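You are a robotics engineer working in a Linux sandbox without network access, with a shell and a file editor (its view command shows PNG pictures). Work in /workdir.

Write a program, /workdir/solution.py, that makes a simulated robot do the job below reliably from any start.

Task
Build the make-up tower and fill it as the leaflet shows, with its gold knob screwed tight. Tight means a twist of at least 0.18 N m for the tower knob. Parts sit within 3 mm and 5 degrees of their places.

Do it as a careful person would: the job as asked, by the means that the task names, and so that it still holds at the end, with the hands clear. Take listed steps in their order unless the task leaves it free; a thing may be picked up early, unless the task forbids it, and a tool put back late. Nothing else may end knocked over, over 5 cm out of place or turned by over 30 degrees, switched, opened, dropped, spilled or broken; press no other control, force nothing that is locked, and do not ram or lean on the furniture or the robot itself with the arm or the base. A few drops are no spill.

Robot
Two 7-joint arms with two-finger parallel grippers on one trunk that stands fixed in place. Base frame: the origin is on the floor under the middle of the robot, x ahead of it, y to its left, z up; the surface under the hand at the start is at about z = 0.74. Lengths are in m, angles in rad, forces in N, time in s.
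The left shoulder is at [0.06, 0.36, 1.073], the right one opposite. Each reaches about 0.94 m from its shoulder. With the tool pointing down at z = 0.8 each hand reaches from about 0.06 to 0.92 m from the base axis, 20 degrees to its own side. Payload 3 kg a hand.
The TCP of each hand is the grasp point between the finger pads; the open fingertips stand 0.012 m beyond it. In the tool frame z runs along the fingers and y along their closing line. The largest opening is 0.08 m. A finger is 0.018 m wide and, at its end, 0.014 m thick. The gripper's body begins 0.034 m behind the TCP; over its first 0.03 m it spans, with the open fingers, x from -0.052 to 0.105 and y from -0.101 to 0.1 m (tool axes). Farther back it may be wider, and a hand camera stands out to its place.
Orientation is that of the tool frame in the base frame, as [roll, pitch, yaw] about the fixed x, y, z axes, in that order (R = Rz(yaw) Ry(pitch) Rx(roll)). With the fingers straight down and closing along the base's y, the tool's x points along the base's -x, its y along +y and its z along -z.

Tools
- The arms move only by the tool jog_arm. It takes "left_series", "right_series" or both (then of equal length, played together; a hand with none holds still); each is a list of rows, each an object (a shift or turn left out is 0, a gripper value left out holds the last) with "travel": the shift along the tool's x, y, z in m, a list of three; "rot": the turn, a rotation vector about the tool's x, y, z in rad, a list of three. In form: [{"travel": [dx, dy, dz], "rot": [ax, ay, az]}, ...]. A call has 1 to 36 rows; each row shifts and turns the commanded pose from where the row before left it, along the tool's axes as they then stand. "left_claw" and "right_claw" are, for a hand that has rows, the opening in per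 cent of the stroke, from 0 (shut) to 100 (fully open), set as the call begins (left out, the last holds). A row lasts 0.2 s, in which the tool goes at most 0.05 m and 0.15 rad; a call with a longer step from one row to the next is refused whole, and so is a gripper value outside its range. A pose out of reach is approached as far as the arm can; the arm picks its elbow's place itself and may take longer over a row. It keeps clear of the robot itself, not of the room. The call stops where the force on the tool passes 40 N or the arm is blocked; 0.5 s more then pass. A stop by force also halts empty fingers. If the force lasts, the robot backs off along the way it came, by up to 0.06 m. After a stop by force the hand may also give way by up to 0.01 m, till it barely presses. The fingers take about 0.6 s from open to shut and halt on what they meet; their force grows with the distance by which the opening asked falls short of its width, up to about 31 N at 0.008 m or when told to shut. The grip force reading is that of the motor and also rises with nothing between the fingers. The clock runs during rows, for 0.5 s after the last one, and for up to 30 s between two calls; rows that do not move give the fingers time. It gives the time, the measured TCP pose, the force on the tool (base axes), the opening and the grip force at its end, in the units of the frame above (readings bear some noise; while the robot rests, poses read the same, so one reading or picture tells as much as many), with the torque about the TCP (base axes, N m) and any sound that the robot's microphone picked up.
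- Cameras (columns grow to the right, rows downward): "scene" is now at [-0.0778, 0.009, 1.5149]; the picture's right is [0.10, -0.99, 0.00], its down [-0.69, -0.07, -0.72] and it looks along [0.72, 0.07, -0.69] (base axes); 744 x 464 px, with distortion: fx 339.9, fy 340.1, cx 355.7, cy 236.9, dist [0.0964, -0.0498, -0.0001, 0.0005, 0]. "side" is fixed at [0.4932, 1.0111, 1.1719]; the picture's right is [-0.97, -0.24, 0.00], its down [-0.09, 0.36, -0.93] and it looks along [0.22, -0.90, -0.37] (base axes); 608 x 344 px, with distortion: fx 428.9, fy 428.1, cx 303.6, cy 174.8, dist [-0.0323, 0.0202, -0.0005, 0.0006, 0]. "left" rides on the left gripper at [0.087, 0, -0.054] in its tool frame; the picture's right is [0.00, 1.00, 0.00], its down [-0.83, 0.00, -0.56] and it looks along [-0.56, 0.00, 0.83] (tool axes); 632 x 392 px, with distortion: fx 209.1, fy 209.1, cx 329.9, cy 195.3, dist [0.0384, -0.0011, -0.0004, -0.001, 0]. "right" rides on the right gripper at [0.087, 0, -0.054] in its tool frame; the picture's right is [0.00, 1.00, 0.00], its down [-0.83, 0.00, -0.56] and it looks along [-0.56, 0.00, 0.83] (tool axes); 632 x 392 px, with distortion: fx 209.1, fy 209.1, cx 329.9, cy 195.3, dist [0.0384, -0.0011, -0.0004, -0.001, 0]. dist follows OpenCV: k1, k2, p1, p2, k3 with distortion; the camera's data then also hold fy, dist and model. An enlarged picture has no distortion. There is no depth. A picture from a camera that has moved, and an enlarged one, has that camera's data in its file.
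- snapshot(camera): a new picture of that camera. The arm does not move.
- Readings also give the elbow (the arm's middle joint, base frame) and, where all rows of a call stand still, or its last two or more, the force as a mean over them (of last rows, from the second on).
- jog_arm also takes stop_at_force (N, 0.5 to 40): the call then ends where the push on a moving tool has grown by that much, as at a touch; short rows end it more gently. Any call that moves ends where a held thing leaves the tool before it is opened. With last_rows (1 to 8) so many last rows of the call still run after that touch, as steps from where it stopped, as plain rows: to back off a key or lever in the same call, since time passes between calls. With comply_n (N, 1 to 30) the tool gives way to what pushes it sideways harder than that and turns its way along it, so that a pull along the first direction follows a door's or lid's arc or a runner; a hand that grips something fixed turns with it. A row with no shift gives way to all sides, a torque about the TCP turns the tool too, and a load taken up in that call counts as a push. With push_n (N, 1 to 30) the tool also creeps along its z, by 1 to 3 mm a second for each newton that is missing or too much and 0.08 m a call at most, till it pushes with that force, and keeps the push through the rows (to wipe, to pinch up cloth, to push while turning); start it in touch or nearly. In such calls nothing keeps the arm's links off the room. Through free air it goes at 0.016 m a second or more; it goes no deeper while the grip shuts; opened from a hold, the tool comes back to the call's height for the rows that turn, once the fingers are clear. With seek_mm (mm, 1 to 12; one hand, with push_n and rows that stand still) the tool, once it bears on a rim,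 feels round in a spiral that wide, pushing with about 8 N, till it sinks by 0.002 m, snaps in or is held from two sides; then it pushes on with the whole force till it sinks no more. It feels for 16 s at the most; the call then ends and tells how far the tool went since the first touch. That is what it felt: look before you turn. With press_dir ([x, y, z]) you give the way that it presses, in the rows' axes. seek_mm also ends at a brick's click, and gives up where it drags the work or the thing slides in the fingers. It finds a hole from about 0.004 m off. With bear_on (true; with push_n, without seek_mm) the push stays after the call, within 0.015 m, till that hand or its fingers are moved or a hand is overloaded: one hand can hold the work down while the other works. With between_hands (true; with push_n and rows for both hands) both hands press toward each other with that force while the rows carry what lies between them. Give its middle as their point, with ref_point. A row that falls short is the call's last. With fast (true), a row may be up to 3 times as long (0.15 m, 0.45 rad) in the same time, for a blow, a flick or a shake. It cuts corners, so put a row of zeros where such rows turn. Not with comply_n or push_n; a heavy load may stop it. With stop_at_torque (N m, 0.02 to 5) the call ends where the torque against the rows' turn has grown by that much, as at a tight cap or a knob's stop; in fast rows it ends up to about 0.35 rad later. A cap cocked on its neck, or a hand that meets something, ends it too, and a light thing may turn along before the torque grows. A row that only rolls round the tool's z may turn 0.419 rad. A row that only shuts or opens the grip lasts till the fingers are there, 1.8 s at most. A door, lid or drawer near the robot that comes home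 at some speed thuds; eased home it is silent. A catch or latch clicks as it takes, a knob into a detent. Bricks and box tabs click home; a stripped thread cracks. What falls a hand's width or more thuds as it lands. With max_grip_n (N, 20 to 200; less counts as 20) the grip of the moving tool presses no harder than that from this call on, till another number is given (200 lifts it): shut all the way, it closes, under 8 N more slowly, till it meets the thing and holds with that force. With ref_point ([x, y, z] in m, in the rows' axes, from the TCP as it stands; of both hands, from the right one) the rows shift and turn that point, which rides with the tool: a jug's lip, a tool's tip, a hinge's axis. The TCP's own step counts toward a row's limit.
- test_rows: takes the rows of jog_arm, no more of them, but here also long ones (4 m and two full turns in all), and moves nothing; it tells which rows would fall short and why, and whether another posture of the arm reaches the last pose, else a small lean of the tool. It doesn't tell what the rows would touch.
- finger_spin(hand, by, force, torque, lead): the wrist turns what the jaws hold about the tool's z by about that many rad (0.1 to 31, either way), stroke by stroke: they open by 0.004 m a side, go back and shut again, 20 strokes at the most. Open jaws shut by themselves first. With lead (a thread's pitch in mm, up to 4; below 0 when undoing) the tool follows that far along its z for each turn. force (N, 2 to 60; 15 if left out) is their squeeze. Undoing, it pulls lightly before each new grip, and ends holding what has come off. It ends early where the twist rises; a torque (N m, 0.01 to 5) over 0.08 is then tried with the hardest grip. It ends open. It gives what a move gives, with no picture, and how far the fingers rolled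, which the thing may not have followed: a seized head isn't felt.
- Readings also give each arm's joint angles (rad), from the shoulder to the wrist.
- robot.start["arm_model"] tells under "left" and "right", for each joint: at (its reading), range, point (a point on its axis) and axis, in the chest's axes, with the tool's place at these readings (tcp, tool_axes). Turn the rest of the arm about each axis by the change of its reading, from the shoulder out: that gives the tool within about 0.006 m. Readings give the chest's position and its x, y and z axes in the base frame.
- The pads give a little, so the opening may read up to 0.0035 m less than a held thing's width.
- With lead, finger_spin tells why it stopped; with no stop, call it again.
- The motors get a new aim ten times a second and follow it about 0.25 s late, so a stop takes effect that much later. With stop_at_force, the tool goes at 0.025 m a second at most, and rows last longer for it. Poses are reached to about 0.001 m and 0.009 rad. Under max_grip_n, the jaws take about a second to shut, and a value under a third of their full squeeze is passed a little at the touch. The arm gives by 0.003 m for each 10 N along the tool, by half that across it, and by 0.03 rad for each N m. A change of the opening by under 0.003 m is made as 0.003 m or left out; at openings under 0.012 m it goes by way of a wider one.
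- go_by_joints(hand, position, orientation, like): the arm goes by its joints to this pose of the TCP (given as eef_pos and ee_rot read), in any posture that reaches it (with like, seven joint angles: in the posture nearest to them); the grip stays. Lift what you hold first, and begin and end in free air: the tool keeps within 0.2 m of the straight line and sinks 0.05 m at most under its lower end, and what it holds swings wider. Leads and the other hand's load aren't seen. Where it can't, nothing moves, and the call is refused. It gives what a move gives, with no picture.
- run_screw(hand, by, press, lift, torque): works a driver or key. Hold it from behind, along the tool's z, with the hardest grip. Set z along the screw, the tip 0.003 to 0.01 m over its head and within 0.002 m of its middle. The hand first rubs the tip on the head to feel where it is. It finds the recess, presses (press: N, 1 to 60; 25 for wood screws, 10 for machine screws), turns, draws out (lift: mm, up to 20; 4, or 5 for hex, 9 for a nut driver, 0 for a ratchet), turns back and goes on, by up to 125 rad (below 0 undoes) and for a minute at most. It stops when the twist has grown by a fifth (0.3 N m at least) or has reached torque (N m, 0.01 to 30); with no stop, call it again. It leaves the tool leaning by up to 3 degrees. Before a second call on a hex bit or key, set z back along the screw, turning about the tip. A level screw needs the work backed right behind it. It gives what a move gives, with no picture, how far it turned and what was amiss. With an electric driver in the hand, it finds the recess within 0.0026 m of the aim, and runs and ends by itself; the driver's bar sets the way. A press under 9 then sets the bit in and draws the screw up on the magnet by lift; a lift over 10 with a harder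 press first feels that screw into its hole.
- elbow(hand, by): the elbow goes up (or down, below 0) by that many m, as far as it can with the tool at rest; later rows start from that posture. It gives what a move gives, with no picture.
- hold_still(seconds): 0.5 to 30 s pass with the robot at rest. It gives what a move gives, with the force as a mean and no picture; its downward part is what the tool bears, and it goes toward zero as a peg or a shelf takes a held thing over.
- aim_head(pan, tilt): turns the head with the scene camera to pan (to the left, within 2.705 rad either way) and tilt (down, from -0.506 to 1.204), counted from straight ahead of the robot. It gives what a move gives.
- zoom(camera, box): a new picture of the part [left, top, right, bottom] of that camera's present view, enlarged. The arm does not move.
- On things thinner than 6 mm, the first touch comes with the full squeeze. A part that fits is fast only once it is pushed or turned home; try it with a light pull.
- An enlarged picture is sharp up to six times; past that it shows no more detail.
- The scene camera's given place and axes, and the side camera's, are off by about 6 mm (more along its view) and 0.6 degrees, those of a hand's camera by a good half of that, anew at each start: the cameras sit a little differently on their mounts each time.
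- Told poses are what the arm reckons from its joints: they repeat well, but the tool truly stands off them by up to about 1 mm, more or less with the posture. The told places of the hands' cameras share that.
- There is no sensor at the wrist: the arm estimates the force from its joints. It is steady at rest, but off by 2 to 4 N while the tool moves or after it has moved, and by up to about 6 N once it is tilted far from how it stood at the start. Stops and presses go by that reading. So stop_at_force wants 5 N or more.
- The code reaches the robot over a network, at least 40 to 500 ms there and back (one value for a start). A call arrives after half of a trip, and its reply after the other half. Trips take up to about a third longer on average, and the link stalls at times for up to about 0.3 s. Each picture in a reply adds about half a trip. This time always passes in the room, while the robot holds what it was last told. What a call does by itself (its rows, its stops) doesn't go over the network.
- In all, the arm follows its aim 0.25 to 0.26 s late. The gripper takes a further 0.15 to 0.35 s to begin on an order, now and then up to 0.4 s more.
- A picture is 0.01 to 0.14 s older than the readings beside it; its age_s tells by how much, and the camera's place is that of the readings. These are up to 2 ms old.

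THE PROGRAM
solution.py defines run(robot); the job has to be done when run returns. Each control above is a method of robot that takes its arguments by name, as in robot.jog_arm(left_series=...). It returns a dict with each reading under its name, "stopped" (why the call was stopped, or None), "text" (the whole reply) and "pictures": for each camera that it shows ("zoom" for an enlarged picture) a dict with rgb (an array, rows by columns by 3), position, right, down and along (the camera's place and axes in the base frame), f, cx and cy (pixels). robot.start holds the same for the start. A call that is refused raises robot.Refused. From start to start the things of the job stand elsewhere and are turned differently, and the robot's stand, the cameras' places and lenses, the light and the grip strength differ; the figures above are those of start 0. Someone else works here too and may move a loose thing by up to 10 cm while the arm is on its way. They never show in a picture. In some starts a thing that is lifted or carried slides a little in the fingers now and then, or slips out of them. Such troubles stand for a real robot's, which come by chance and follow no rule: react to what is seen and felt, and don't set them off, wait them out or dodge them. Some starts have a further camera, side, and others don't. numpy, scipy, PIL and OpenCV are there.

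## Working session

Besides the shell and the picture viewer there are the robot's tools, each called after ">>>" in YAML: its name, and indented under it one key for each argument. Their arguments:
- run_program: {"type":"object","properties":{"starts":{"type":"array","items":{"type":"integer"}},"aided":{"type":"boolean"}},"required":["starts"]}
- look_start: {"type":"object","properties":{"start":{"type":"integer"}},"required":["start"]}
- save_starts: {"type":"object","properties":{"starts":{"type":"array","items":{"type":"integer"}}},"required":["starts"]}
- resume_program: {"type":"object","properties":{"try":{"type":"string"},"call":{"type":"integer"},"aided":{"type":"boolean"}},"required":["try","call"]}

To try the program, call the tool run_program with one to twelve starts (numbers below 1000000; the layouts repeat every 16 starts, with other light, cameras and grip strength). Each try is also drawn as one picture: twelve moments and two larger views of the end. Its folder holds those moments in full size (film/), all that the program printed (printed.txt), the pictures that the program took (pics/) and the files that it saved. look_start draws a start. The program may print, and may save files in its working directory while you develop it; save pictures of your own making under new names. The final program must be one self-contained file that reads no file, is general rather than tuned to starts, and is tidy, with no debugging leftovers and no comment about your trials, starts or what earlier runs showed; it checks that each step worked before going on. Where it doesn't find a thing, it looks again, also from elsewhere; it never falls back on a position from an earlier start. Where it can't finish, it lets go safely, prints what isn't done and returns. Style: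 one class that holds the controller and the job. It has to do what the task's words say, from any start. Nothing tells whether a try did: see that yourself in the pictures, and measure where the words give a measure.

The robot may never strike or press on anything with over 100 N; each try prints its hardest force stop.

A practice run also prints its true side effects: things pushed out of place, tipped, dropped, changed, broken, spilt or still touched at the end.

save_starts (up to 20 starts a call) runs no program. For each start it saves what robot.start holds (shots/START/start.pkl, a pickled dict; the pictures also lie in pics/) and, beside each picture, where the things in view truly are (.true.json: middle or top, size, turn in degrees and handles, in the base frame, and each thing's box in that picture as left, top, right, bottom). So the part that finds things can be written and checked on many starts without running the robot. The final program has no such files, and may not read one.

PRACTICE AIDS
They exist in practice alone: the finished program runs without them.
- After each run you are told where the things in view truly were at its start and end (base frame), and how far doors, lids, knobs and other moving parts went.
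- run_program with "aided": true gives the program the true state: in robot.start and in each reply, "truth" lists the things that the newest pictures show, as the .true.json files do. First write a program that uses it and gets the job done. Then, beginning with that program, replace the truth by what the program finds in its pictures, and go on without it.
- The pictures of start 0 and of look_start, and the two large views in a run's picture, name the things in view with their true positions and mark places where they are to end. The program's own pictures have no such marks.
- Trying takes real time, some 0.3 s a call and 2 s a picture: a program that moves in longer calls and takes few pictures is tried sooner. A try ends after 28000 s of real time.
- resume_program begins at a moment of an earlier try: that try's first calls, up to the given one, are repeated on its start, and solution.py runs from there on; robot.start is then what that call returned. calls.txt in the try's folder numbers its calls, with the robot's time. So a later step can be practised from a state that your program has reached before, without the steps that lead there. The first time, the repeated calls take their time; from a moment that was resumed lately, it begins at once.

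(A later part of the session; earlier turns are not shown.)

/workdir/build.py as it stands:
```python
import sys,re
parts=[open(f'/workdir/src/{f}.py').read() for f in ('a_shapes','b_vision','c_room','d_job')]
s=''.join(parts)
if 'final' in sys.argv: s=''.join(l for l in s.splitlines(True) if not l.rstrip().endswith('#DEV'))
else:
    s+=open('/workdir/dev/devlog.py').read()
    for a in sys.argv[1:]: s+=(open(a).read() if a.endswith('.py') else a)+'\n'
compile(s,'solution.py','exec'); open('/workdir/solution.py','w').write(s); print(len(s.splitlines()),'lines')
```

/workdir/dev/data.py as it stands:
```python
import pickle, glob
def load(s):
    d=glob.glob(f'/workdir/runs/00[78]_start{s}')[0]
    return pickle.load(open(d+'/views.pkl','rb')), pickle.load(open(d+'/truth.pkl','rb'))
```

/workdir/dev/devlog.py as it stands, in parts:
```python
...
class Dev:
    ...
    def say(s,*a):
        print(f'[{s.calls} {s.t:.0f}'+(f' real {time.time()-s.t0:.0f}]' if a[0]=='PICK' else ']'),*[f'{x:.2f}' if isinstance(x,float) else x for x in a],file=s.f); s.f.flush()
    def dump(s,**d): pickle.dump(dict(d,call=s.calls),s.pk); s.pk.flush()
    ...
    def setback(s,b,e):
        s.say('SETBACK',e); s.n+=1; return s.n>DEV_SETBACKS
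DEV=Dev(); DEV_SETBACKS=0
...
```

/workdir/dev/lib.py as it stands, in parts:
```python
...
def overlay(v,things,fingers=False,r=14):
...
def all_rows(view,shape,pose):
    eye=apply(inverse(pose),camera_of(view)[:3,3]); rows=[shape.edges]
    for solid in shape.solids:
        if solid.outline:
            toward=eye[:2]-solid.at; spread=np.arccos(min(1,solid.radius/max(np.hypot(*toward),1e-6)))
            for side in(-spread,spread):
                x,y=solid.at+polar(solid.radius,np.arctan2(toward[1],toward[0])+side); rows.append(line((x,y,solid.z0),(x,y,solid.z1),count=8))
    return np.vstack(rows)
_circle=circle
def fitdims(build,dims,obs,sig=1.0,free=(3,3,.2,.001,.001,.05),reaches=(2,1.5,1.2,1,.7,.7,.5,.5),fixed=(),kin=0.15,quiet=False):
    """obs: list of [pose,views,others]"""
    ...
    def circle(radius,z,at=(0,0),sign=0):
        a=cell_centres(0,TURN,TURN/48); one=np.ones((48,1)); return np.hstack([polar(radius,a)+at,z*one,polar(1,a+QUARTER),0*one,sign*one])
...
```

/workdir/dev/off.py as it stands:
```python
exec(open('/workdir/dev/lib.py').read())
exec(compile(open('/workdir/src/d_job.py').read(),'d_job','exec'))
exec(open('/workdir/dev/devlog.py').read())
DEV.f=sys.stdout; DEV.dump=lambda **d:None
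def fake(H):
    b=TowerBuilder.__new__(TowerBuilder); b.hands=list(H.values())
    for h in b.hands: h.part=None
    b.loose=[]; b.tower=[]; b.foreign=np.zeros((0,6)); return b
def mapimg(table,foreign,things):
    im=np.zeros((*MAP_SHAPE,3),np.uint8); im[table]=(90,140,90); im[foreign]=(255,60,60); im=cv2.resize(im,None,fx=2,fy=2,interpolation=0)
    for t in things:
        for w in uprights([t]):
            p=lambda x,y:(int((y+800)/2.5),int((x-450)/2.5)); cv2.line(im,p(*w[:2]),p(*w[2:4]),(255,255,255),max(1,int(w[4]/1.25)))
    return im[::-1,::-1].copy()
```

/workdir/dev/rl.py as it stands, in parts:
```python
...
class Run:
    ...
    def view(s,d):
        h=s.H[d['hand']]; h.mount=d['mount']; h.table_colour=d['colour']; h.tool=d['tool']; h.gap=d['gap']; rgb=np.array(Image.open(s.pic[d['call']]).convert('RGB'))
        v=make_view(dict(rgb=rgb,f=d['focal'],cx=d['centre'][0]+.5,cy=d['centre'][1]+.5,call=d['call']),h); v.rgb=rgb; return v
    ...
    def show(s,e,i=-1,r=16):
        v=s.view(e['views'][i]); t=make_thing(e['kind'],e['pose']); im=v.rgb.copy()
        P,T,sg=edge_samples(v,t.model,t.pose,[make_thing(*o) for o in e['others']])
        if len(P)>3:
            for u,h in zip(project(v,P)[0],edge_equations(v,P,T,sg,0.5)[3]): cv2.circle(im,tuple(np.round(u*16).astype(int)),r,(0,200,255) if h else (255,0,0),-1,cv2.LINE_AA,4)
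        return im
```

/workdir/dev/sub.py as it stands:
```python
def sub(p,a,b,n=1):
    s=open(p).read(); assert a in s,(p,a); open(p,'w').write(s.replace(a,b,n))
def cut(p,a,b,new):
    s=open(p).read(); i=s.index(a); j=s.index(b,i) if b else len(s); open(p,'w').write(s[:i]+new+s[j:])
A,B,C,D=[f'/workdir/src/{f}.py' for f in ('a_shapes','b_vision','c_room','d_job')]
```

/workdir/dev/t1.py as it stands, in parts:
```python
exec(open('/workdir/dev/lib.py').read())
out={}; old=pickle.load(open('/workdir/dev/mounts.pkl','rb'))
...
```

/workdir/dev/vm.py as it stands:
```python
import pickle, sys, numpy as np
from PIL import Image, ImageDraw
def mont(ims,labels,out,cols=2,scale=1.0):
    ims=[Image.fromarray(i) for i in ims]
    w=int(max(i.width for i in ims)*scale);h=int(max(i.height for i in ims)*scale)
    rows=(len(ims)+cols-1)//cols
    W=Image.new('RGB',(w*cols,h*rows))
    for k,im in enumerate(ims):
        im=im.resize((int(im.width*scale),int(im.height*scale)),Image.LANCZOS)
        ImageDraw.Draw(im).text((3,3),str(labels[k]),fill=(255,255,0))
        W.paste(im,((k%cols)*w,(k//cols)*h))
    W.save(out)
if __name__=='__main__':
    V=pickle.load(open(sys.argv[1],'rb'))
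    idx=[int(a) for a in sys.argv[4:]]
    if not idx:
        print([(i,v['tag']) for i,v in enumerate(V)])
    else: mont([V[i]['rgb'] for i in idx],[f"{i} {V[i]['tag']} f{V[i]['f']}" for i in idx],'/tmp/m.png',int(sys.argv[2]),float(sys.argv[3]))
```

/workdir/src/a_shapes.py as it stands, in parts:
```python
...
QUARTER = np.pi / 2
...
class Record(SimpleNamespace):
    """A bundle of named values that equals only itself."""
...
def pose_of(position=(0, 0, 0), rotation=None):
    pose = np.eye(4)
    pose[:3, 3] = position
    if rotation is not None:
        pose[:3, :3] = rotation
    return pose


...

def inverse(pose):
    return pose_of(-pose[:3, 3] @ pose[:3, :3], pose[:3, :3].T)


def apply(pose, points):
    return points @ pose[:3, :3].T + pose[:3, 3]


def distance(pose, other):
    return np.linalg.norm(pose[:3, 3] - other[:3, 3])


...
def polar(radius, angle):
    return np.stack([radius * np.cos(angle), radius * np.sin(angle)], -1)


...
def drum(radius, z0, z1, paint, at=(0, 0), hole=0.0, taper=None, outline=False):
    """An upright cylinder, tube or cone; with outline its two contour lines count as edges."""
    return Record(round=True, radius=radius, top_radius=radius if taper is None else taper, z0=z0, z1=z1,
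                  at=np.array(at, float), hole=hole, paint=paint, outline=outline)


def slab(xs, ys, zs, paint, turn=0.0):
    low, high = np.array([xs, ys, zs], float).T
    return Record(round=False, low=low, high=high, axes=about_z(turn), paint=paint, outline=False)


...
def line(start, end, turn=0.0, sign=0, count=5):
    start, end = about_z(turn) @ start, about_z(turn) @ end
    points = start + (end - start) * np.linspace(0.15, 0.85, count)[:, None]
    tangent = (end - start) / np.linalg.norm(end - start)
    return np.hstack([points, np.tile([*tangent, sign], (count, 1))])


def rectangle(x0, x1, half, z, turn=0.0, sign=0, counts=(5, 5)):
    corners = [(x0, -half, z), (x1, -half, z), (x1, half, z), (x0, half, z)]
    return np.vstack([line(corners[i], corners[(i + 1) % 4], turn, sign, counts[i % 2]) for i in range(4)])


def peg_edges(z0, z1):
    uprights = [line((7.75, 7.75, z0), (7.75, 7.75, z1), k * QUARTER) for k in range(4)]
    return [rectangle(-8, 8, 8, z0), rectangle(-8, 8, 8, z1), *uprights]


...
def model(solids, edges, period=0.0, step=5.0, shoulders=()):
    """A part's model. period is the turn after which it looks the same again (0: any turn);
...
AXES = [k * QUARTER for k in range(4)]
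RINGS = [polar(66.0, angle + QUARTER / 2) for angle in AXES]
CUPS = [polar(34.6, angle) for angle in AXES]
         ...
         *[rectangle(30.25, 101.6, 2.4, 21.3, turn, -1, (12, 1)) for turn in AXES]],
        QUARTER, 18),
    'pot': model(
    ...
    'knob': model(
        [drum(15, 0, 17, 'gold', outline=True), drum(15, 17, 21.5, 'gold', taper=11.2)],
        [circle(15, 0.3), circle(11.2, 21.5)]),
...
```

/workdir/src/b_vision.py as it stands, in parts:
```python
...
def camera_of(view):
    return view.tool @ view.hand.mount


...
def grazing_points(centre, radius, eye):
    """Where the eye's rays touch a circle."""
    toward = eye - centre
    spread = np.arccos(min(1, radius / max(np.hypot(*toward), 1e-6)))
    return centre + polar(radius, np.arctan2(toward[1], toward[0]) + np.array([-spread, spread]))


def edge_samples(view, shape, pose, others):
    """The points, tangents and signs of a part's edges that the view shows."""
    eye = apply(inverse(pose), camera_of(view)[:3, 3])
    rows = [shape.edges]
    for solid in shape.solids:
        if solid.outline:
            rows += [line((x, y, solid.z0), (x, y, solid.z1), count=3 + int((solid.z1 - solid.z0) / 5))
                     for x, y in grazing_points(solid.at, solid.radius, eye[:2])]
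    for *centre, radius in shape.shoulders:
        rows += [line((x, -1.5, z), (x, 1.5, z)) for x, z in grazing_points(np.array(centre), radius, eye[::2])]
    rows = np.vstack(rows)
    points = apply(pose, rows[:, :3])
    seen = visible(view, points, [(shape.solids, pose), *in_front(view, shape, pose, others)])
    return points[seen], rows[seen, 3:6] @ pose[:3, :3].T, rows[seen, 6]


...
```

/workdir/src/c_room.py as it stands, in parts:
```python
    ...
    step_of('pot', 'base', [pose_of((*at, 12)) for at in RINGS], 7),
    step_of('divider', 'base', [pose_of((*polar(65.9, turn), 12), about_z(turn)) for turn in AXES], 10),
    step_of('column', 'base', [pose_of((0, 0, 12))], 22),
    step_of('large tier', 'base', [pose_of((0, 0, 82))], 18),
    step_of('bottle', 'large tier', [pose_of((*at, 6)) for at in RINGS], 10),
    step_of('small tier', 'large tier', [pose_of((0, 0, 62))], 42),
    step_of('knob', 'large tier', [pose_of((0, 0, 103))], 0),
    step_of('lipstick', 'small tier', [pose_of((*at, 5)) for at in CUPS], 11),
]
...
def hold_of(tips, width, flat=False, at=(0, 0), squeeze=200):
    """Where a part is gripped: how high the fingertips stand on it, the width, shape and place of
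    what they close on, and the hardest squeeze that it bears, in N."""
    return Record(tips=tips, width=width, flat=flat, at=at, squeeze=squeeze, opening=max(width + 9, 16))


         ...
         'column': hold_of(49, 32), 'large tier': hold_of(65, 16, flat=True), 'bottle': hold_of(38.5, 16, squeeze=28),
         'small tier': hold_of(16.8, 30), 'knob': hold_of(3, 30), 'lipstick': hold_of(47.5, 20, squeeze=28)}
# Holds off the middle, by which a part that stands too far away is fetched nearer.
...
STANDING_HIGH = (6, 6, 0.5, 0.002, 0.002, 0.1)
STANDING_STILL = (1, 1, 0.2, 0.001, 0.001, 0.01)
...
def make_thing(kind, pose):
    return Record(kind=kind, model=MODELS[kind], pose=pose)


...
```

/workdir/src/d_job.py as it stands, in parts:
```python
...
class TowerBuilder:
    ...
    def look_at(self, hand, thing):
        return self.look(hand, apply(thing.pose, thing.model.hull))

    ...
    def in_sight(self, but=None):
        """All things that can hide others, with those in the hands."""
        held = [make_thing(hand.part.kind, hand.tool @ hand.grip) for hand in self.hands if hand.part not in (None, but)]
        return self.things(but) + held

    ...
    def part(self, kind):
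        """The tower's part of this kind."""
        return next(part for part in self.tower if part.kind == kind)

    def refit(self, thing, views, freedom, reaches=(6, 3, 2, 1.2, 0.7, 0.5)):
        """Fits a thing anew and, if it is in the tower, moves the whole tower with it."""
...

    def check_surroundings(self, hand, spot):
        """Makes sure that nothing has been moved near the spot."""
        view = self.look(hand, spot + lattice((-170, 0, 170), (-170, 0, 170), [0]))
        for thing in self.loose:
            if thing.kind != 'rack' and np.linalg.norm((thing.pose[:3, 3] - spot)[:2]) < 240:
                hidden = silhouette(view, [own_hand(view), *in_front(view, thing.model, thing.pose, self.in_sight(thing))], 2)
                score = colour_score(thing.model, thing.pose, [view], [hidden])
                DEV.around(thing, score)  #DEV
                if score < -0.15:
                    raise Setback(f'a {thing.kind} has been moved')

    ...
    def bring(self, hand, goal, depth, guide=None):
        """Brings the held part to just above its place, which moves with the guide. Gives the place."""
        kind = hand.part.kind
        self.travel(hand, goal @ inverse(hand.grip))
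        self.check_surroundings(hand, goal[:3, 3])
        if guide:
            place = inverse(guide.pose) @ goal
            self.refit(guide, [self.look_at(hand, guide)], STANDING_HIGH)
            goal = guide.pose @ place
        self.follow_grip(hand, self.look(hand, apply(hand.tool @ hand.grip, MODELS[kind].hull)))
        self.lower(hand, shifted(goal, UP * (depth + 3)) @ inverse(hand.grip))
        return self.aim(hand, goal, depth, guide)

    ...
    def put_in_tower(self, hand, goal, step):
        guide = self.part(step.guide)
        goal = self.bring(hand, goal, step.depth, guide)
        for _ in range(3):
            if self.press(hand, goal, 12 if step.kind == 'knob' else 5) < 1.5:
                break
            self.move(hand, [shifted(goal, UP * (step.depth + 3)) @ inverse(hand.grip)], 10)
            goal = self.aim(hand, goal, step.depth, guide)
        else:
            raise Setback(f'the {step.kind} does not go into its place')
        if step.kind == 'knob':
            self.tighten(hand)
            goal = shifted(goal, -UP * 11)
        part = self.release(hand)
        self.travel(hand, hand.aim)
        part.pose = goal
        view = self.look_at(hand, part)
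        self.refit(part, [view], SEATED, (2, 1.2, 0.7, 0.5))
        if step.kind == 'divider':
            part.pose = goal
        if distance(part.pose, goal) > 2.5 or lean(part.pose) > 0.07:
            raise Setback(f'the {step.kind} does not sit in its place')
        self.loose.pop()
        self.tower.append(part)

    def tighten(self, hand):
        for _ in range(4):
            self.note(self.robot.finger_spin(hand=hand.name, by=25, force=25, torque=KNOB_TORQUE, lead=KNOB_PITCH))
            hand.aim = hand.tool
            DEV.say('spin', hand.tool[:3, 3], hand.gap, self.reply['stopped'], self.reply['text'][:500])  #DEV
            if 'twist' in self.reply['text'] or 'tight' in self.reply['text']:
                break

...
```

```bash
cd /workdir; cat > /tmp/v.py <<'E'
exec(open('/workdir/dev/rl.py').read())
ims=[]
for r,c in (('015_start0',137),('015_start3',50),('015_start2',73),('015_start3',111),('015_start0',493),('015_start8',170)):
    R=Run(r); e=dict([e for e in R.L if e['call']==c][-1]); e['pose']=e['before']; ims.append(R.show(e))
mont(ims,range(6),'/tmp/m.png',3,1.0)
E
python /tmp/v.py; grep -A14 "PICK small" runs/015_start0/log.txt | cut -c1-140 | grep -v around;  grep -B14 -A8 "PICK knob" runs/015_start0/log.txt | head -24| cut -c1-140| grep -v around
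```

```text
[457 694 real 792] PICK small tier right [ 933. -248.  741.] -> [657.  58. 884.] cost 9.43 tilt 0.80 yaws -0.07 1.56
[458 700]   jog r 22 [ 933. -248.  862.] err [0.34 0.46 0.41] [-4.  2.  1.] F [ 0.1  0.6 -0.2] gap 39.00 {'claw': 48.8} 
[461 701]   refit small tier d [ 1.32  0.42 -0.52] [-0.  2. -1.] z 740.52 sup 0.91 313
[462 706]   jog r 11 [ 934. -248.  772.] err [1.23 0.93 1.6 ] [-4.  4. -1.] F [0.6 0.6 2. ] gap 39.00 {'orce': 9} 
[464 708]   refit small tier d [-0.52  0.18 -0.15] [-0. -1. -1.] z 740.37 sup 0.83 202
[465 709]   jog r 1 [ 934. -247.  772.] err [0.27 0.2  1.55] [-5.  9. -1.] F [2.7 0.5 3.3] gap 39.00 {} 
[466 710]   jog r 1 [ 934. -247.  772.] err [0.27 0.2  1.35] [-3. 11. -1.] F [0.2 0.5 4.3] gap 29.00 {'ip_n': 200, 'claw': 0.0} 
[467 715]   jog r 20 [657.  59. 971.] err [-1.31 -0.73 -1.54] [0. 1. 0.] F [ 0.8  0.  -0.1] gap 28.80 {} 
[470 716]   refit large tier d [-1.58 -0.16 -0.39] [5. 6. 6.] z 821.19 sup 0.73 193
[471 716]   grip small tier d [-0.13 -0.12  0.2 ] [-1. -0.  1.] z 937.67 sup 0.87 196
[470 716]   refit large tier d [-1.58 -0.16 -0.39] [5. 6. 6.] z 821.19 sup 0.73 193
[471 716]   grip small tier d [-0.13 -0.12  0.2 ] [-1. -0.  1.] z 937.67 sup 0.87 196
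[471 716]     near 0.86 moved 0.32
[472 718]   jog r 4 [658.  58. 961.] err [-0.48 -0.22 -1.1 ] [ 2. -5. -4.] F [-0.4 -0.1  0. ] gap 29.00 {'orce': 9} 
[474 720]   grip small tier d [ 0.06 -0.11  0.23] [-1. -3. -1.] z 927.81 sup 0.83 185
[474 720]     near 0.83 moved 0.39
[474 720]   refit large tier d [ 0.32  0.06 -0.32] [-0.  3. 10.] z 820.86 sup 0.58 196
[475 721]   jog r 1 [657.  59. 961.] err [-0.07 -0.28 -0.33] [ 5.  1. -3.] F [ 0.1 -0.8  0.6] gap 29.00 {} 
[476 727]   jog r 28 [657.  59. 911.] err [0.23 0.62 5.27] [ 3.  1. -3.] F [0.5 1.2 0.1] gap 29.00 {'orce': 10} stopped in row 28 (right han
[476 727]  PRESS small tier [ 1.06 -0.43  0.49] [-4.  1.  0.] F [ 1.2  -0.51  0.1 ]
[477 728]   jog r 1 [658.  60. 917.] err [-0.1  1.   0. ] [0. 0. 0.] F [ 0.6  0.7 -0.3] gap 38.90 {'claw': 48.8} 
[478 730]   jog r 4 [658.  60. 943.] err [-0.9   0.9  -0.05] [0. 0. 0.] F [ 0.2  0.9 -1.8] gap 38.90 {} 
[480 731]   refit small tier d [-0.13  0.36 -0.1 ] [-4.  6.  7.] z 883.19 sup 0.43 360
[480 731 real 834] PICK knob right [ 732. -178.  742.] -> [657.  58. 924.] cost 0.24 tilt 0.00 yaws 1.57 2.72
[481 734]   jog r 9 [ 732. -178.  832.] err [ 0.01  0.39 -0.28] [-4. -5.  3.] F [-0.5  1.8 -0.1] gap 38.90 {'claw': 48.8} 
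[484 735]   refit knob d [ 2.19 -0.66 -3.24] [-1. -2.  0.] z 738.50 sup 0.98 54
[485 740]   jog r 10 [ 733. -176.  753.] err [-0.43  1.03 -0.46] [-3. -3.  3.] F [-0.4 -0.7 -0.1] gap 38.90 {'orce': 9} 
[487 741]   refit knob d [-0.33  0.26  1.39] [ 0.  1. -0.] z 739.89 sup 0.96 54
[488 742]   jog r 1 [ 733. -177.  755.] err [-0.18  0.35 -0.55] [-3. -4.  3.] F [-0.9  0.2 -0.3] gap 38.90 {} 
[489 743]   jog r 1 [ 733. -177.  755.] err [-0.18  0.35 -0.65] [-5. -4.  3.] F [-1.   0.3 -0.6] gap 27.50 {'ip_n': 200, 'claw': 0.0} 
[490 747]   jog r 16 [657.  59. 952.] err [-0.2   0.51  1.03] [-2. -3.  4.] F [ 0.3  0.  -0.5] gap 27.50 {} 
--
```

View /tmp/m.png

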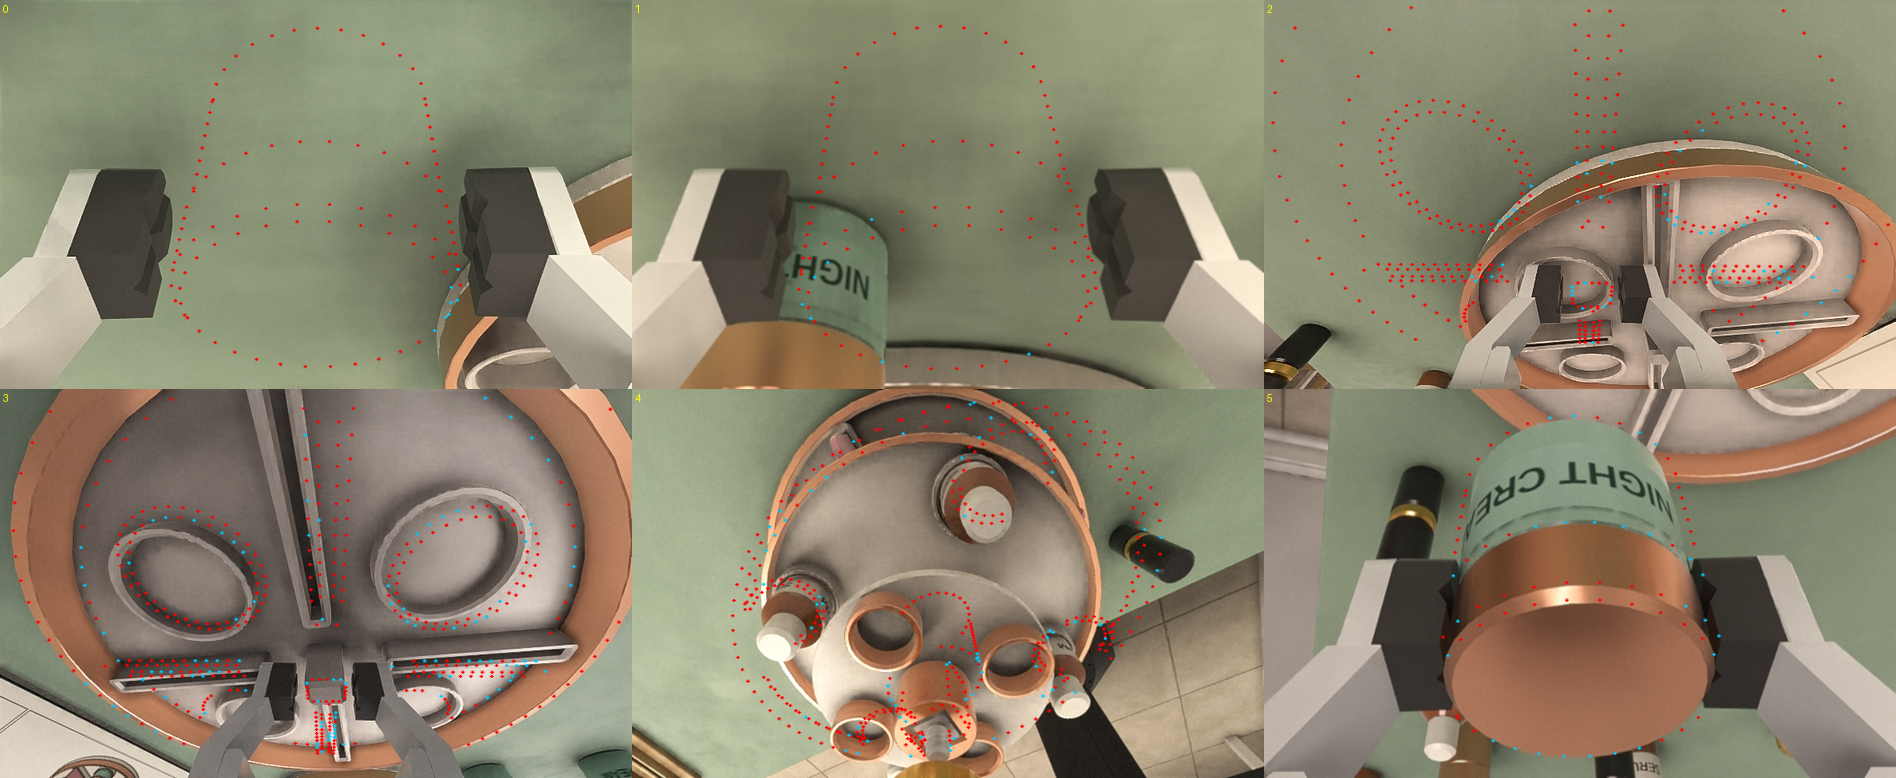

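```bash
cd /workdir; cat > /tmp/v.py <<'E'
exec(open('/workdir/dev/rl.py').read())
R=Run('015_start0'); ims=[]
for c in (470,474,480,493):
    e=dict([e for e in R.L if e['call']==c and e['tag']=='refit'][-1]); ims.append(R.show(e)); v=e['views'][0]; print(c,v['focal'],v['centre'],v['tool'][:3,3],v['call'],R.pic[v['call']],e['pose'][:3,3],e['pose'][:3,2])
ims.append(np.array(Image.open(R.pic[492]).convert('RGB')))
mont(ims,range(6),'/tmp/m.png',3,1.0)
import json; print(open(R.pic[493].replace('.png','.json')).read()); v=R.view(e['views'][0]); print(camera_of(v))
E
python /tmp/v.py
```

```text
470 247.2 [308.5 227.7] [655.624  58.034 970.439] 470 /workdir/runs/015_start0/pics/516_zoom.png [657.468  56.302 821.185] [0.   0.01 1.  ]
474 226.2 [324.3 208.4] [657.124  57.534 960.539] 474 /workdir/runs/015_start0/pics/520_zoom.png [657.407  56.624 820.863] [-0.     0.014  1.001]
480 344.0 [298.1 314.1] [656.824  60.634 942.739] 480 /workdir/runs/015_start0/pics/526_zoom.png [657.113  57.841 883.187] [-0.004  0.027  1.007]
493 350.1 [296.4 282.3] [657.024  59.034 952.839] 493 /workdir/runs/015_start0/pics/540_zoom.png [654.157  55.668 822.953] [0.009 0.015 1.004]
{"position": [0.7339, 0.0153, 1.0056], "right": [-0.5019, -0.8647, 0.0126], "down": [-0.7119, 0.4214, 0.5619], "along": [-0.4913, 0.2731, -0.8271], "f": 350.1, "cx": 296.9, "cy": 282.8, "age_s": 0.051}
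[[  -0.502   -0.712   -0.491  735.238]
 [  -0.865    0.423    0.271   17.251]
 [   0.015    0.56    -0.828 1004.027]
 [   0.       0.       0.       1.   ]]
```

View /tmp/m.png

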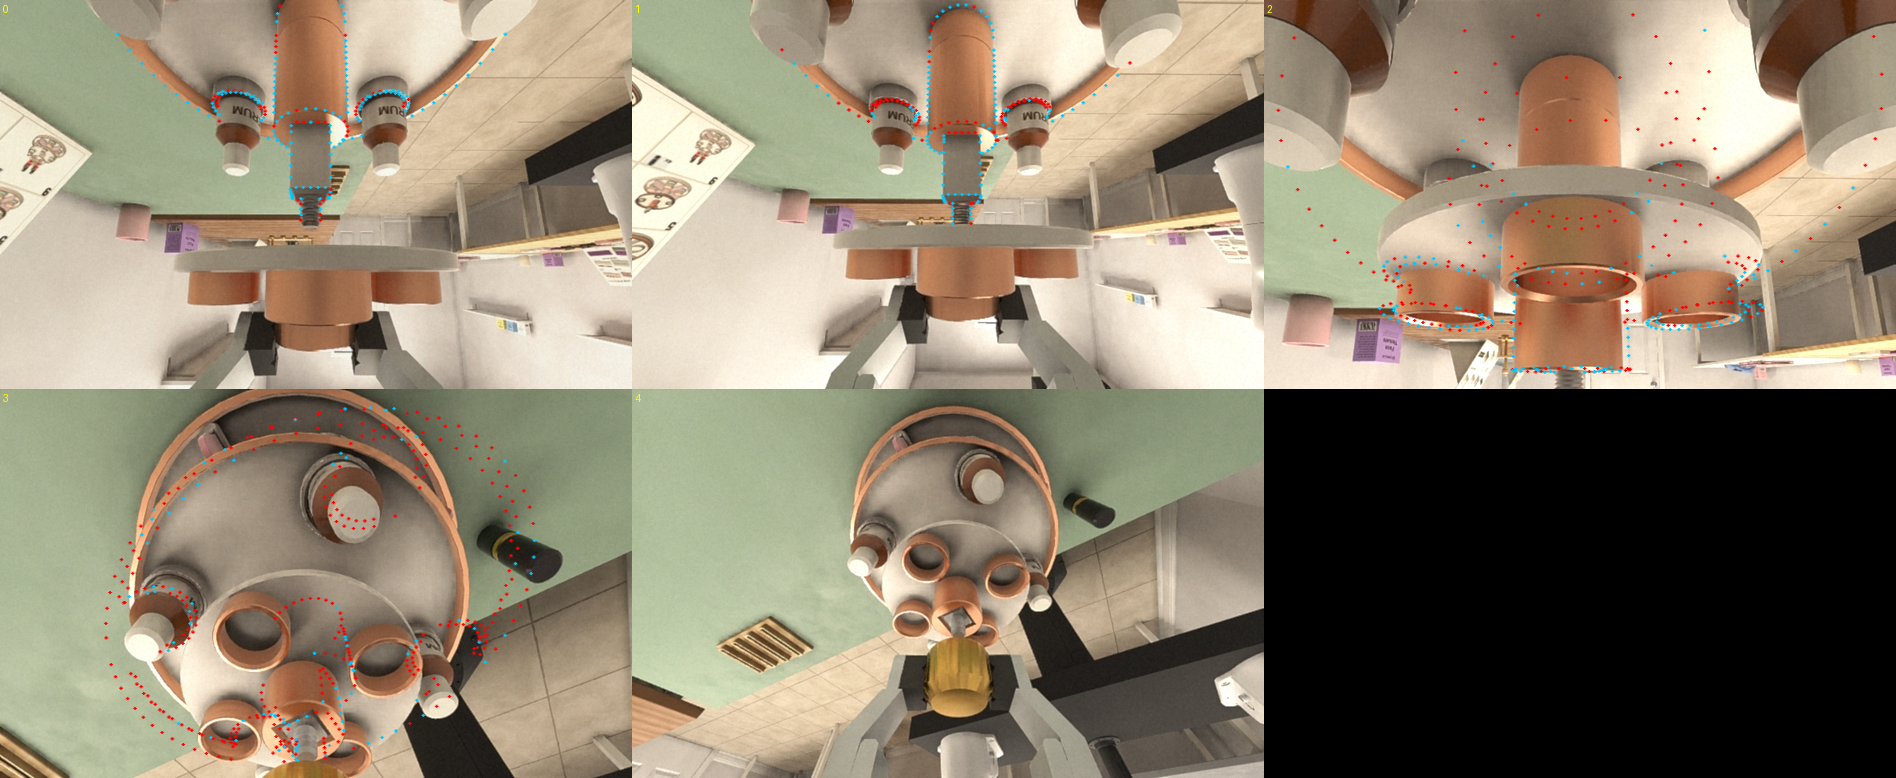

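```bash
cd /workdir; cat > /tmp/e.py <<'E'
exec(open('/workdir/dev/sub.py').read())
cut(A,"def inverse(pose):","def apply(","def inverse(pose):\n    return np.linalg.inv(pose)\n\n\n")
L='/workdir/dev/lib.py'
sub(L,"    return np.vstack(rows)\n_circle","    for *centre, radius in shape.shoulders:\n        rows += [line((x, -1.5, z), (x, 1.5, z)) for x, z in grazing_points(np.array(centre), radius, eye[::2])]\n    return np.vstack(rows)\n_circle")
E
python /tmp/e.py; cat > dev/t9.py <<'E'
exec(open('/workdir/dev/rl.py').read())
def ortho(p): return pose_of(p[:3,3],Rotation.from_matrix(p[:3,:3]).as_matrix())
def gather(pat,kind,tags=('refit',),every=1,least=0.5,cond=lambda e:True):
    obs=[]
    for d in sorted(glob.glob(f'/workdir/runs/{pat}*')):
        R=Run(os.path.basename(d))
        for e in [e for e in R.L if e['tag'] in tags and e.get('kind')==kind and e['support']>least and abs(np.linalg.det(e['pose'])-1)<1e-3 and cond(e)][::every]:
            vs=[]
            for w in e['views']:
                v=R.view(w); v.hand=Record(**vars(v.hand)); vs.append(v)
            obs.append([ortho(e['pose']),vs,[make_thing(k,ortho(p)) for k,p in e['others']]])
    print(kind,len(obs)); return obs
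FREE=(1,1,.5,.003,.003,.02)
E
cat > /tmp/v.py <<'E'
exec(open('/workdir/dev/t9.py').read())
def base(d): return model(
        [drum(d.R, 0, 12, 'white'), drum(d.R, 11, d.H, 'copper', hole=104), slab((-8, 8), (-8, 8), (12, d.ph), 'white'),
         *[drum(d.ro, 12, d.rh, 'white', at, hole=d.ri) for at in polar(d.RR,np.array(AXES)+QUARTER/2)],
         *[slab((d.s0, 104), (-d.so, d.so), (12, d.sh), 'white', turn) for turn in AXES]],
        [circle(d.R, d.H), circle(d.Ri, 12, sign=1), rectangle(-d.p, d.p, d.p, d.ph, sign=1),
         *[circle(radius, z, at, sign) for at in polar(d.RR,np.array(AXES)+QUARTER/2) for radius, z,sign in ((d.ro,d.rh, 1), (d.ri,d.rh2, -1))],
         *[rectangle(d.s0, 105, d.so, d.sh, turn, 1, (12, 2)) for turn in AXES],
         *[rectangle(d.i0, d.i1, d.si, d.sh2, turn, -1, (12, 1)) for turn in AXES]],
        QUARTER, 18)
obs=gather('015','base',every=5,least=.45)
d,out=fitdims(base,dict(R=109.8,H=26,Ri=104,p=8,ph=32.3,RR=66,ro=24.7,rh=18.3,ri=21.6,rh2=18.3,s0=27.3,so=5.6,sh=21.3,i0=30.25,i1=101.6,si=2.4,sh2=21.3),obs,free=FREE,reaches=(1.5,1.2,1,1,.7,.7,.5,.5))
mont([overlay(v,[t],r=14) for v,t in out[2:40:7]],range(9),'/tmp/m.png',3,1.0)
E
time python /tmp/v.py
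```

```text
base 29
R=109.77(0.07) H=25.92(0.05) Ri=103.61(0.06) p=8.05(0.01) ph=32.30(0.06) RR=66.02(0.04) ro=24.73(0.02) rh=18.75(0.05) ri=21.68(0.02) rh2=17.71(0.06) s0=27.34(0.03) so=5.59(0.01) sh=22.09(0.05) i0=30.25(1.00) i1=101.60(1.00) si=2.40(1.00) sh2=21.30(1.00) support 0.85 dz [ 0.   -0.08 -0.15  0.09  0.21  0.02 -0.07 -0.02]
real	0m3.297s
user	0m5.506s
sys	0m0.068s
```

View /tmp/m.png

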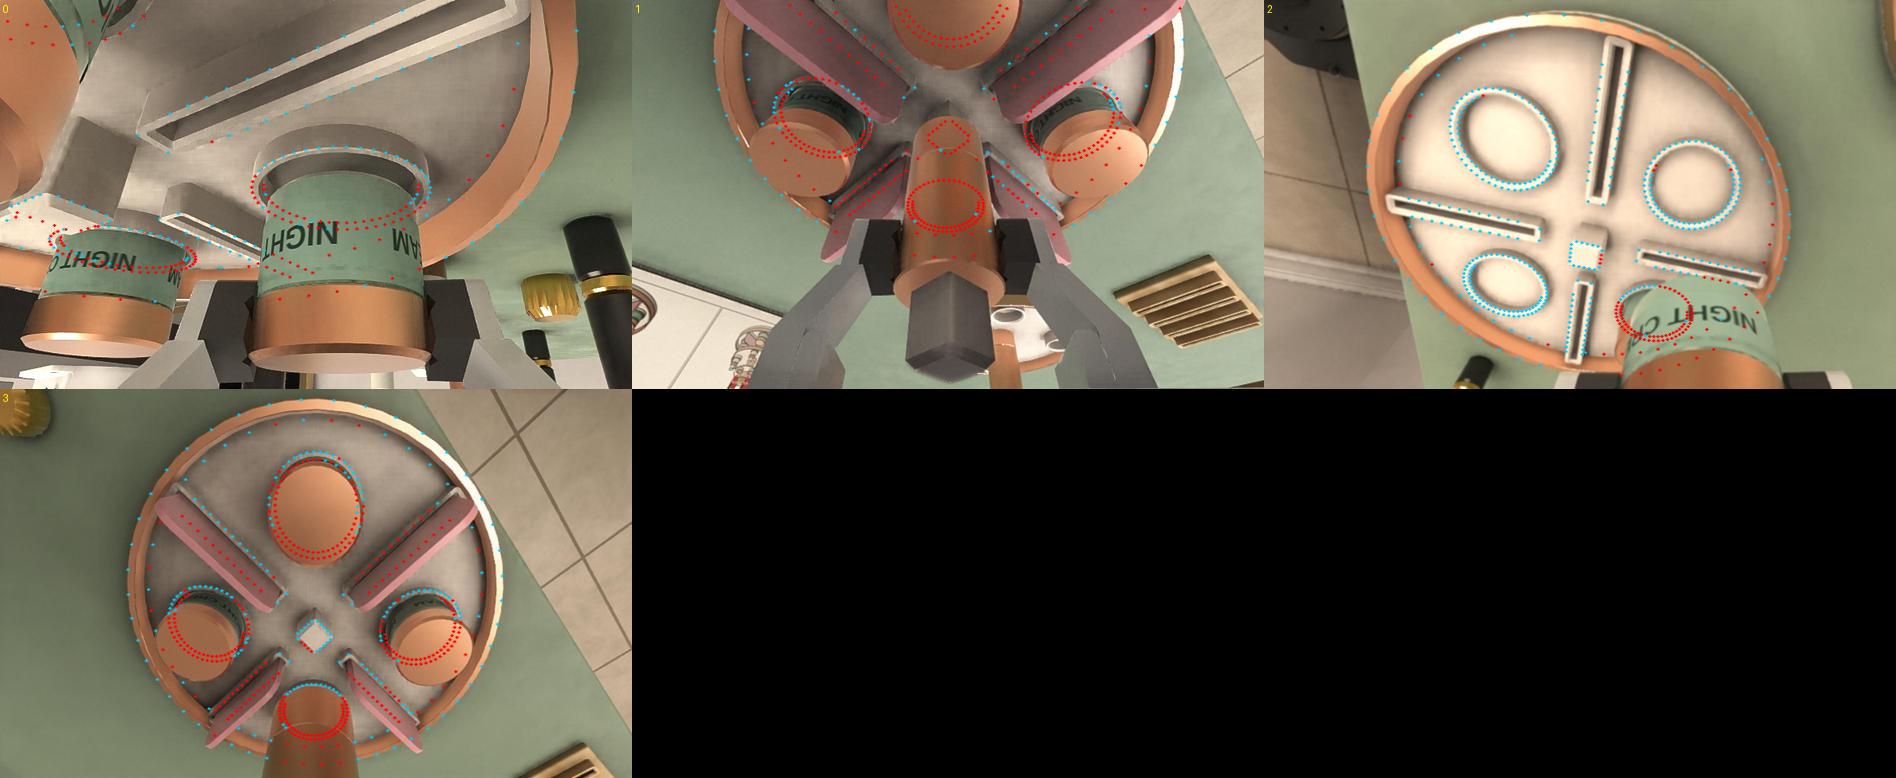

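```bash
cd /workdir; cat > /tmp/v.py <<'E'
exec(open('/workdir/dev/t9.py').read())
RE=(1.5,1.2,1,1,.7,.7,.5,.5)
def base(d): return model(
        [drum(109.8, 0, 12, 'white'), drum(109.8, 11, 26, 'copper', hole=104), slab((-8, 8), (-8, 8), (12, 32.3), 'white'),
         *[drum(24.7, 12, 18.3, 'white', at, hole=22) for at in RINGS],
         *[slab((27.3, 104), (-5.6, 5.6), (12, 21), 'white', turn) for turn in AXES]],
        [circle(109.8, 26), circle(d.Ri, 12, sign=1), rectangle(-8, 8, 8, 32.3, sign=1),
         *[circle(radius, z, at, sign) for at in RINGS for radius, z,sign in ((d.ro,d.rh, 1), (d.ri,d.rh2, -1))],
         *[rectangle(d.s0, 105, d.so, d.sh, turn, 1, (12, 2)) for turn in AXES],
         *[rectangle(d.i0, d.i1, d.si, d.sh2, turn, -1, (12, 1)) for turn in AXES]],
        QUARTER, 18)
fitdims(base,dict(Ri=103.6,ro=24.7,rh=18.7,ri=21.7,rh2=17.8,s0=27.3,so=5.6,sh=22,i0=30.25,i1=101.6,si=2.4,sh2=21.3),gather('015','base',every=3,least=.45),free=FREE,reaches=RE)
def large(d): return model(
        [drum(87.5, 0, 4.8, 'white'), drum(87.5, 4, 14.8, 'copper', hole=84), drum(d.pr, 5, d.zp, 'copper', outline=True),
         slab((-7.7, 7.7), (-7.7, 7.7), (d.zp, d.ph), 'white'), drum(4, d.ph, 102.5, 'white', outline=True),
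         *[drum(16.5, 5, 14.5, 'white', at, hole=14.7) for at in RINGS]],
        [circle(d.R, d.H), circle(d.Ri, d.F, sign=1), circle(d.Rf,0.2), circle(d.pr, d.F2), circle(d.pr, d.zp), *peg_edges(d.zp, d.ph),
         *[circle(radius, z, at, sign) for at in polar(d.RR,np.array(AXES)+QUARTER/2) for radius, z, sign in ((d.ro, d.rh, 1), (d.ri, d.rh2, -1))]], QUARTER, 14)
obs=gather('015','large tier',cond=lambda e:e['pose'][2,3]<760)
for o in obs: o[0][2,3]=740
fitdims(large,dict(R=87.7,H=15.3,Ri=83.4,F=6,F2=6,Rf=87.9,pr=16,zp=62,ph=89.5,RR=66,ro=16.7,rh=15.2,ri=14,rh2=14.2),obs,free=(1,1,.01,.001,.001,.02),kin=.3,reaches=RE)
def small(d): return model([drum(48.5, 0, 4.5, 'white'), drum(d.pr, 5, 29.5, 'copper', outline=True),*[drum(12.7, 5, 15, 'copper', at, hole=10.8) for at in CUPS]],
        [circle(d.R, d.F, sign=1), circle(d.pr, d.F2), circle(d.pr2, d.H), rectangle(-d.q, d.q, d.q, d.H2, sign=-1),
         *[circle(radius, z, at) for at in polar(d.RR,np.array(AXES)) for radius, z in ((d.ro, d.rh), (d.ro2, d.F2), (d.ri, d.F2), (d.ri2, d.rh2))]], QUARTER, 8)
obs=gather('015','small tier',cond=lambda e:e['pose'][2,3]<760)
for o in obs: o[0][2,3]=740
fitdims(small,dict(R=49,F=5,F2=5,pr=15,pr2=15,H=30,q=8.35,H2=30,RR=34.6,ro=13,rh=15.6,ro2=13,ri=10.5,ri2=10.5,rh2=14.9),obs,free=(1,1,.01,.001,.001,.02),kin=.3,reaches=RE)
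def knob(d): return model([drum(d.r,0,d.zc,'gold',outline=True),drum(d.r,d.zc,d.H,'gold',taper=d.rt)],[circle(d.r0,.3),circle(d.rt,d.H)])
obs=gather('015','knob',cond=lambda e:e['pose'][2,3]<760)
for o in obs: o[0][2,3]=740
d,out=fitdims(knob,dict(r=15,r0=15,zc=17,H=21.5,rt=11.2),obs,free=(3,3,.01,.001,.001,.001),kin=.3,reaches=(3,2,2)+RE)
mont([overlay(v,[t],r=14) for v,t in out[:6]],range(9),'/tmp/m.png',3,1.0)
E
time python /tmp/v.py
```

```text
base 48
Ri=103.56(0.02) ro=24.73(0.00) rh=18.88(0.02) ri=21.76(0.01) rh2=17.78(0.02) s0=27.34(0.02) so=5.58(0.00) sh=22.22(0.02) i0=30.27(0.02) i1=101.70(0.03) si=2.40(0.00) sh2=20.98(0.02) support 0.85 dz [-0.15 -0.15 -0.23 -0.06  0.07 -0.06  0.43  0.01]
large tier 19
R=87.14(0.07) H=16.07(0.14) Ri=81.90(0.07) F=8.65(0.15) F2=6.17(0.15) Rf=87.39(0.09) pr=15.71(0.02) zp=62.83(0.11) ph=89.85(0.09) RR=65.68(0.05) ro=16.65(0.01) rh=15.78(0.14) ri=13.89(0.01) rh2=14.72(0.14) support 0.93 dz [-0. -0. -0. -0.  0. -0.  0.  0.]
small tier 2
R=49.16(0.19) F=4.84(0.24) F2=5.41(0.24) pr=14.95(0.06) pr2=15.07(0.06) H=29.97(0.20) q=8.35(0.04) H2=30.46(0.20) RR=34.57(0.13) ro=13.12(0.05) rh=16.15(0.21) ro2=13.09(0.05) ri=10.77(0.05) ri2=10.53(0.04) rh2=15.26(0.22) support 0.87 dz [0. 0.]
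knob 15
r=14.71(0.01) r0=14.88(0.01) zc=17.00(1.00) H=22.08(0.02) rt=11.02(0.01) support 0.9 dz [ 0.  0.  0. -0.  0. -0. -0.  0.]
real	0m7.782s
user	0m13.350s
sys	0m0.080s
```

View /tmp/m.png

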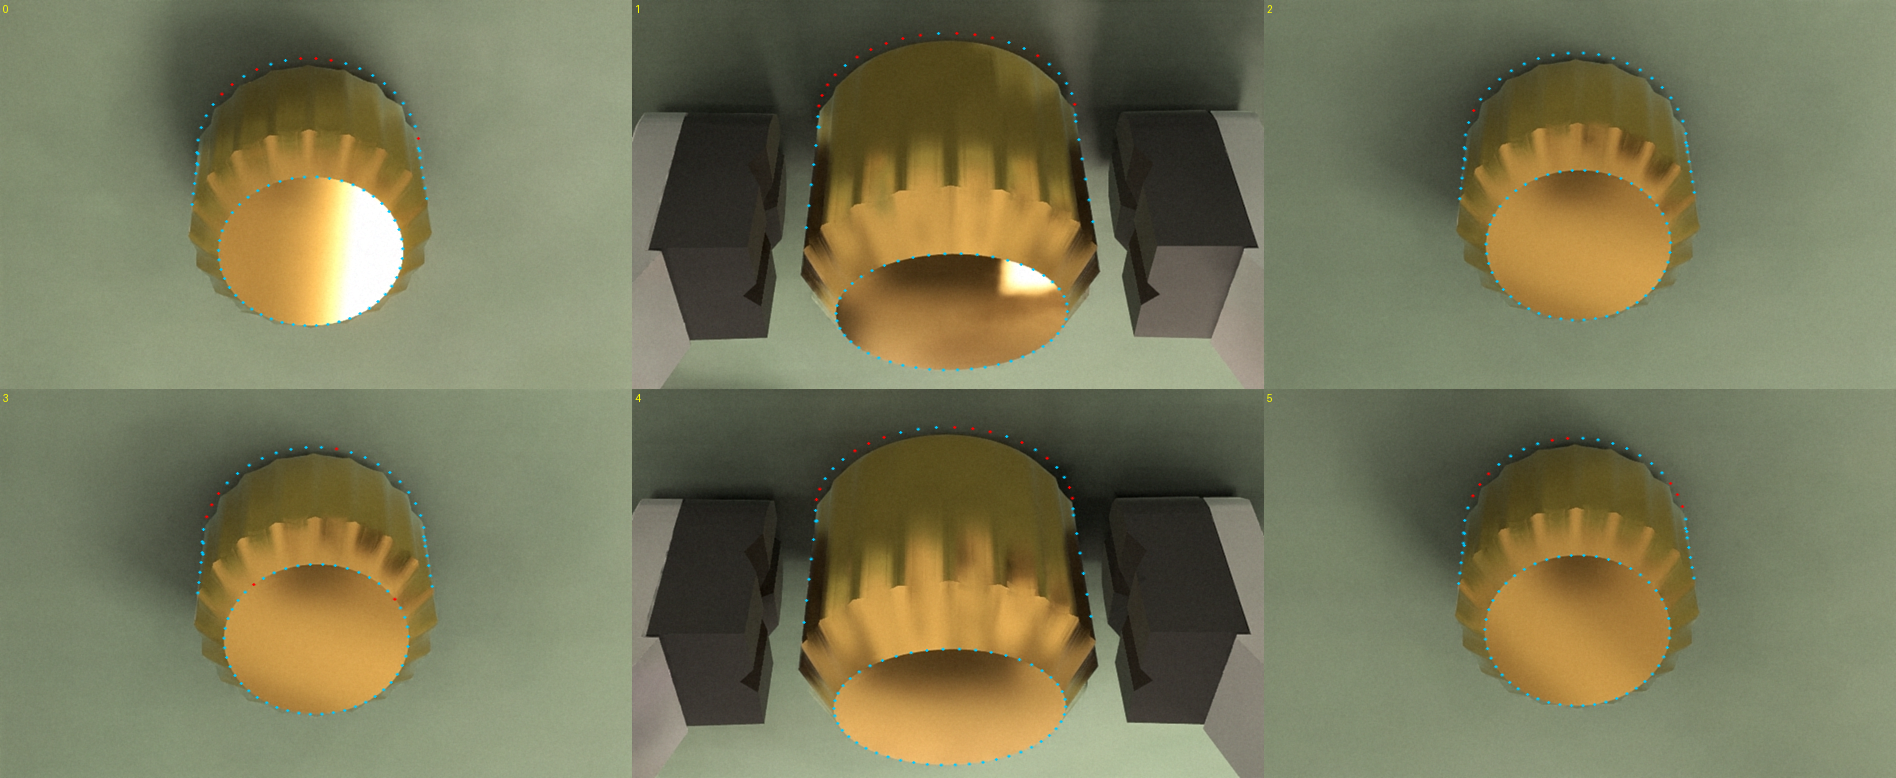

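```bash
cd /workdir; cat > /tmp/e.py <<'E'
exec(open('/workdir/dev/sub.py').read())
cut(A,"         *[drum(24.7, 12, 18.3","        QUARTER, 18),",'''         *[drum(24.7, 12, 18.3, 'white', at, hole=22) for at in RINGS],
         *[slab((27.3, 104), (-5.6, 5.6), (12, 21), 'white', turn) for turn in AXES]],
        [circle(109.8, 26), circle(103.6, 12, sign=1), rectangle(-8, 8, 8, 32.3, sign=1),
         *[circle(radius, z, at, sign) for at in RINGS for radius, z, sign in ((24.7, 18.9, 1), (21.75, 17.8, -1))],
         *[rectangle(27.3, 105, 5.6, 22.2, turn, 1, (12, 2)) for turn in AXES],
         *[rectangle(30.3, 101.7, 2.4, 21, turn, -1, (12, 1)) for turn in AXES]],
''')
cut(A,"        [drum(15, 0, 17, 'gold'","    'lipstick'",'''        [drum(14.7, 0, 17.5, 'gold', outline=True), drum(14.7, 17.5, 22, 'gold', taper=11)],
        [circle(14.7, 1.4), circle(11, 22)]),
''')
sub(C,"'knob': hold_of(3, 30)","'knob': hold_of(3, 29)")
sub(C,"[pose_of((*at, 6)) for at in RINGS], 10)","[pose_of((*at, 5.3)) for at in RINGS], 10.5)")
sub(C,"for turn in AXES], 10),","for turn in AXES], 10.3),")
sub(D,'''    def check_surroundings(''','''    def follow_tower(self, guide, goal, view, freedom, reaches=(6, 3, 2, 1.2, 0.7, 0.5)):
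        """Fits the tower anew by its guide, unless the held part hides that. Gives where the goal then is."""
        place = inverse(guide.pose) @ goal
        if len(edge_samples(view, guide.model, guide.pose, self.in_sight(guide))[0]) > 60:
            self.refit(guide, [view], freedom, reaches)
        return guide.pose @ place

    def check_surroundings(''')
sub(D,'''            place = inverse(guide.pose) @ goal
            self.refit(guide, [self.look_at(hand, guide)], STANDING_HIGH)
            goal = guide.pose @ place
''','''            goal = self.follow_tower(guide, goal, self.look_at(hand, guide), STANDING_HIGH)
''')
sub(D,'''            place = inverse(guide.pose) @ goal
            self.refit(guide, [view], STANDING_STILL, (2, 1.2, 0.7, 0.5))
            goal = guide.pose @ place
''','''            goal = self.follow_tower(guide, goal, view, STANDING_STILL, (2, 1.2, 0.7, 0.5))
''')
sub(D,"12 if step.kind == 'knob' else 5) < 1.5:","{'knob': 12, 'bottle': 1.5, 'lipstick': 1.5}.get(step.kind, 4)) < 2:")
sub(D,"if distance(part.pose, goal) > 2.5 or","if distance(part.pose, goal) > 3.5 or")
sub('/workdir/dev/devlog.py',"s.say('SETBACK',e);","s.say('SETBACK',e); s.dump(tag='state',loose=[(t.kind,t.pose) for t in b.loose],tower=[(t.kind,t.pose) for t in b.tower],foreign=b.foreign,free=b.free_cells,hands=[(h.tool,h.part and h.part.kind,h.grip) for h in b.hands]);")
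sub(D,"self.reply['text'][:500])","self.reply['text'][:900].replace(chr(10),' | '))")
E
python /tmp/e.py; python build.py 'DEV_SETBACKS=3'
```

```text
1595 lines
```

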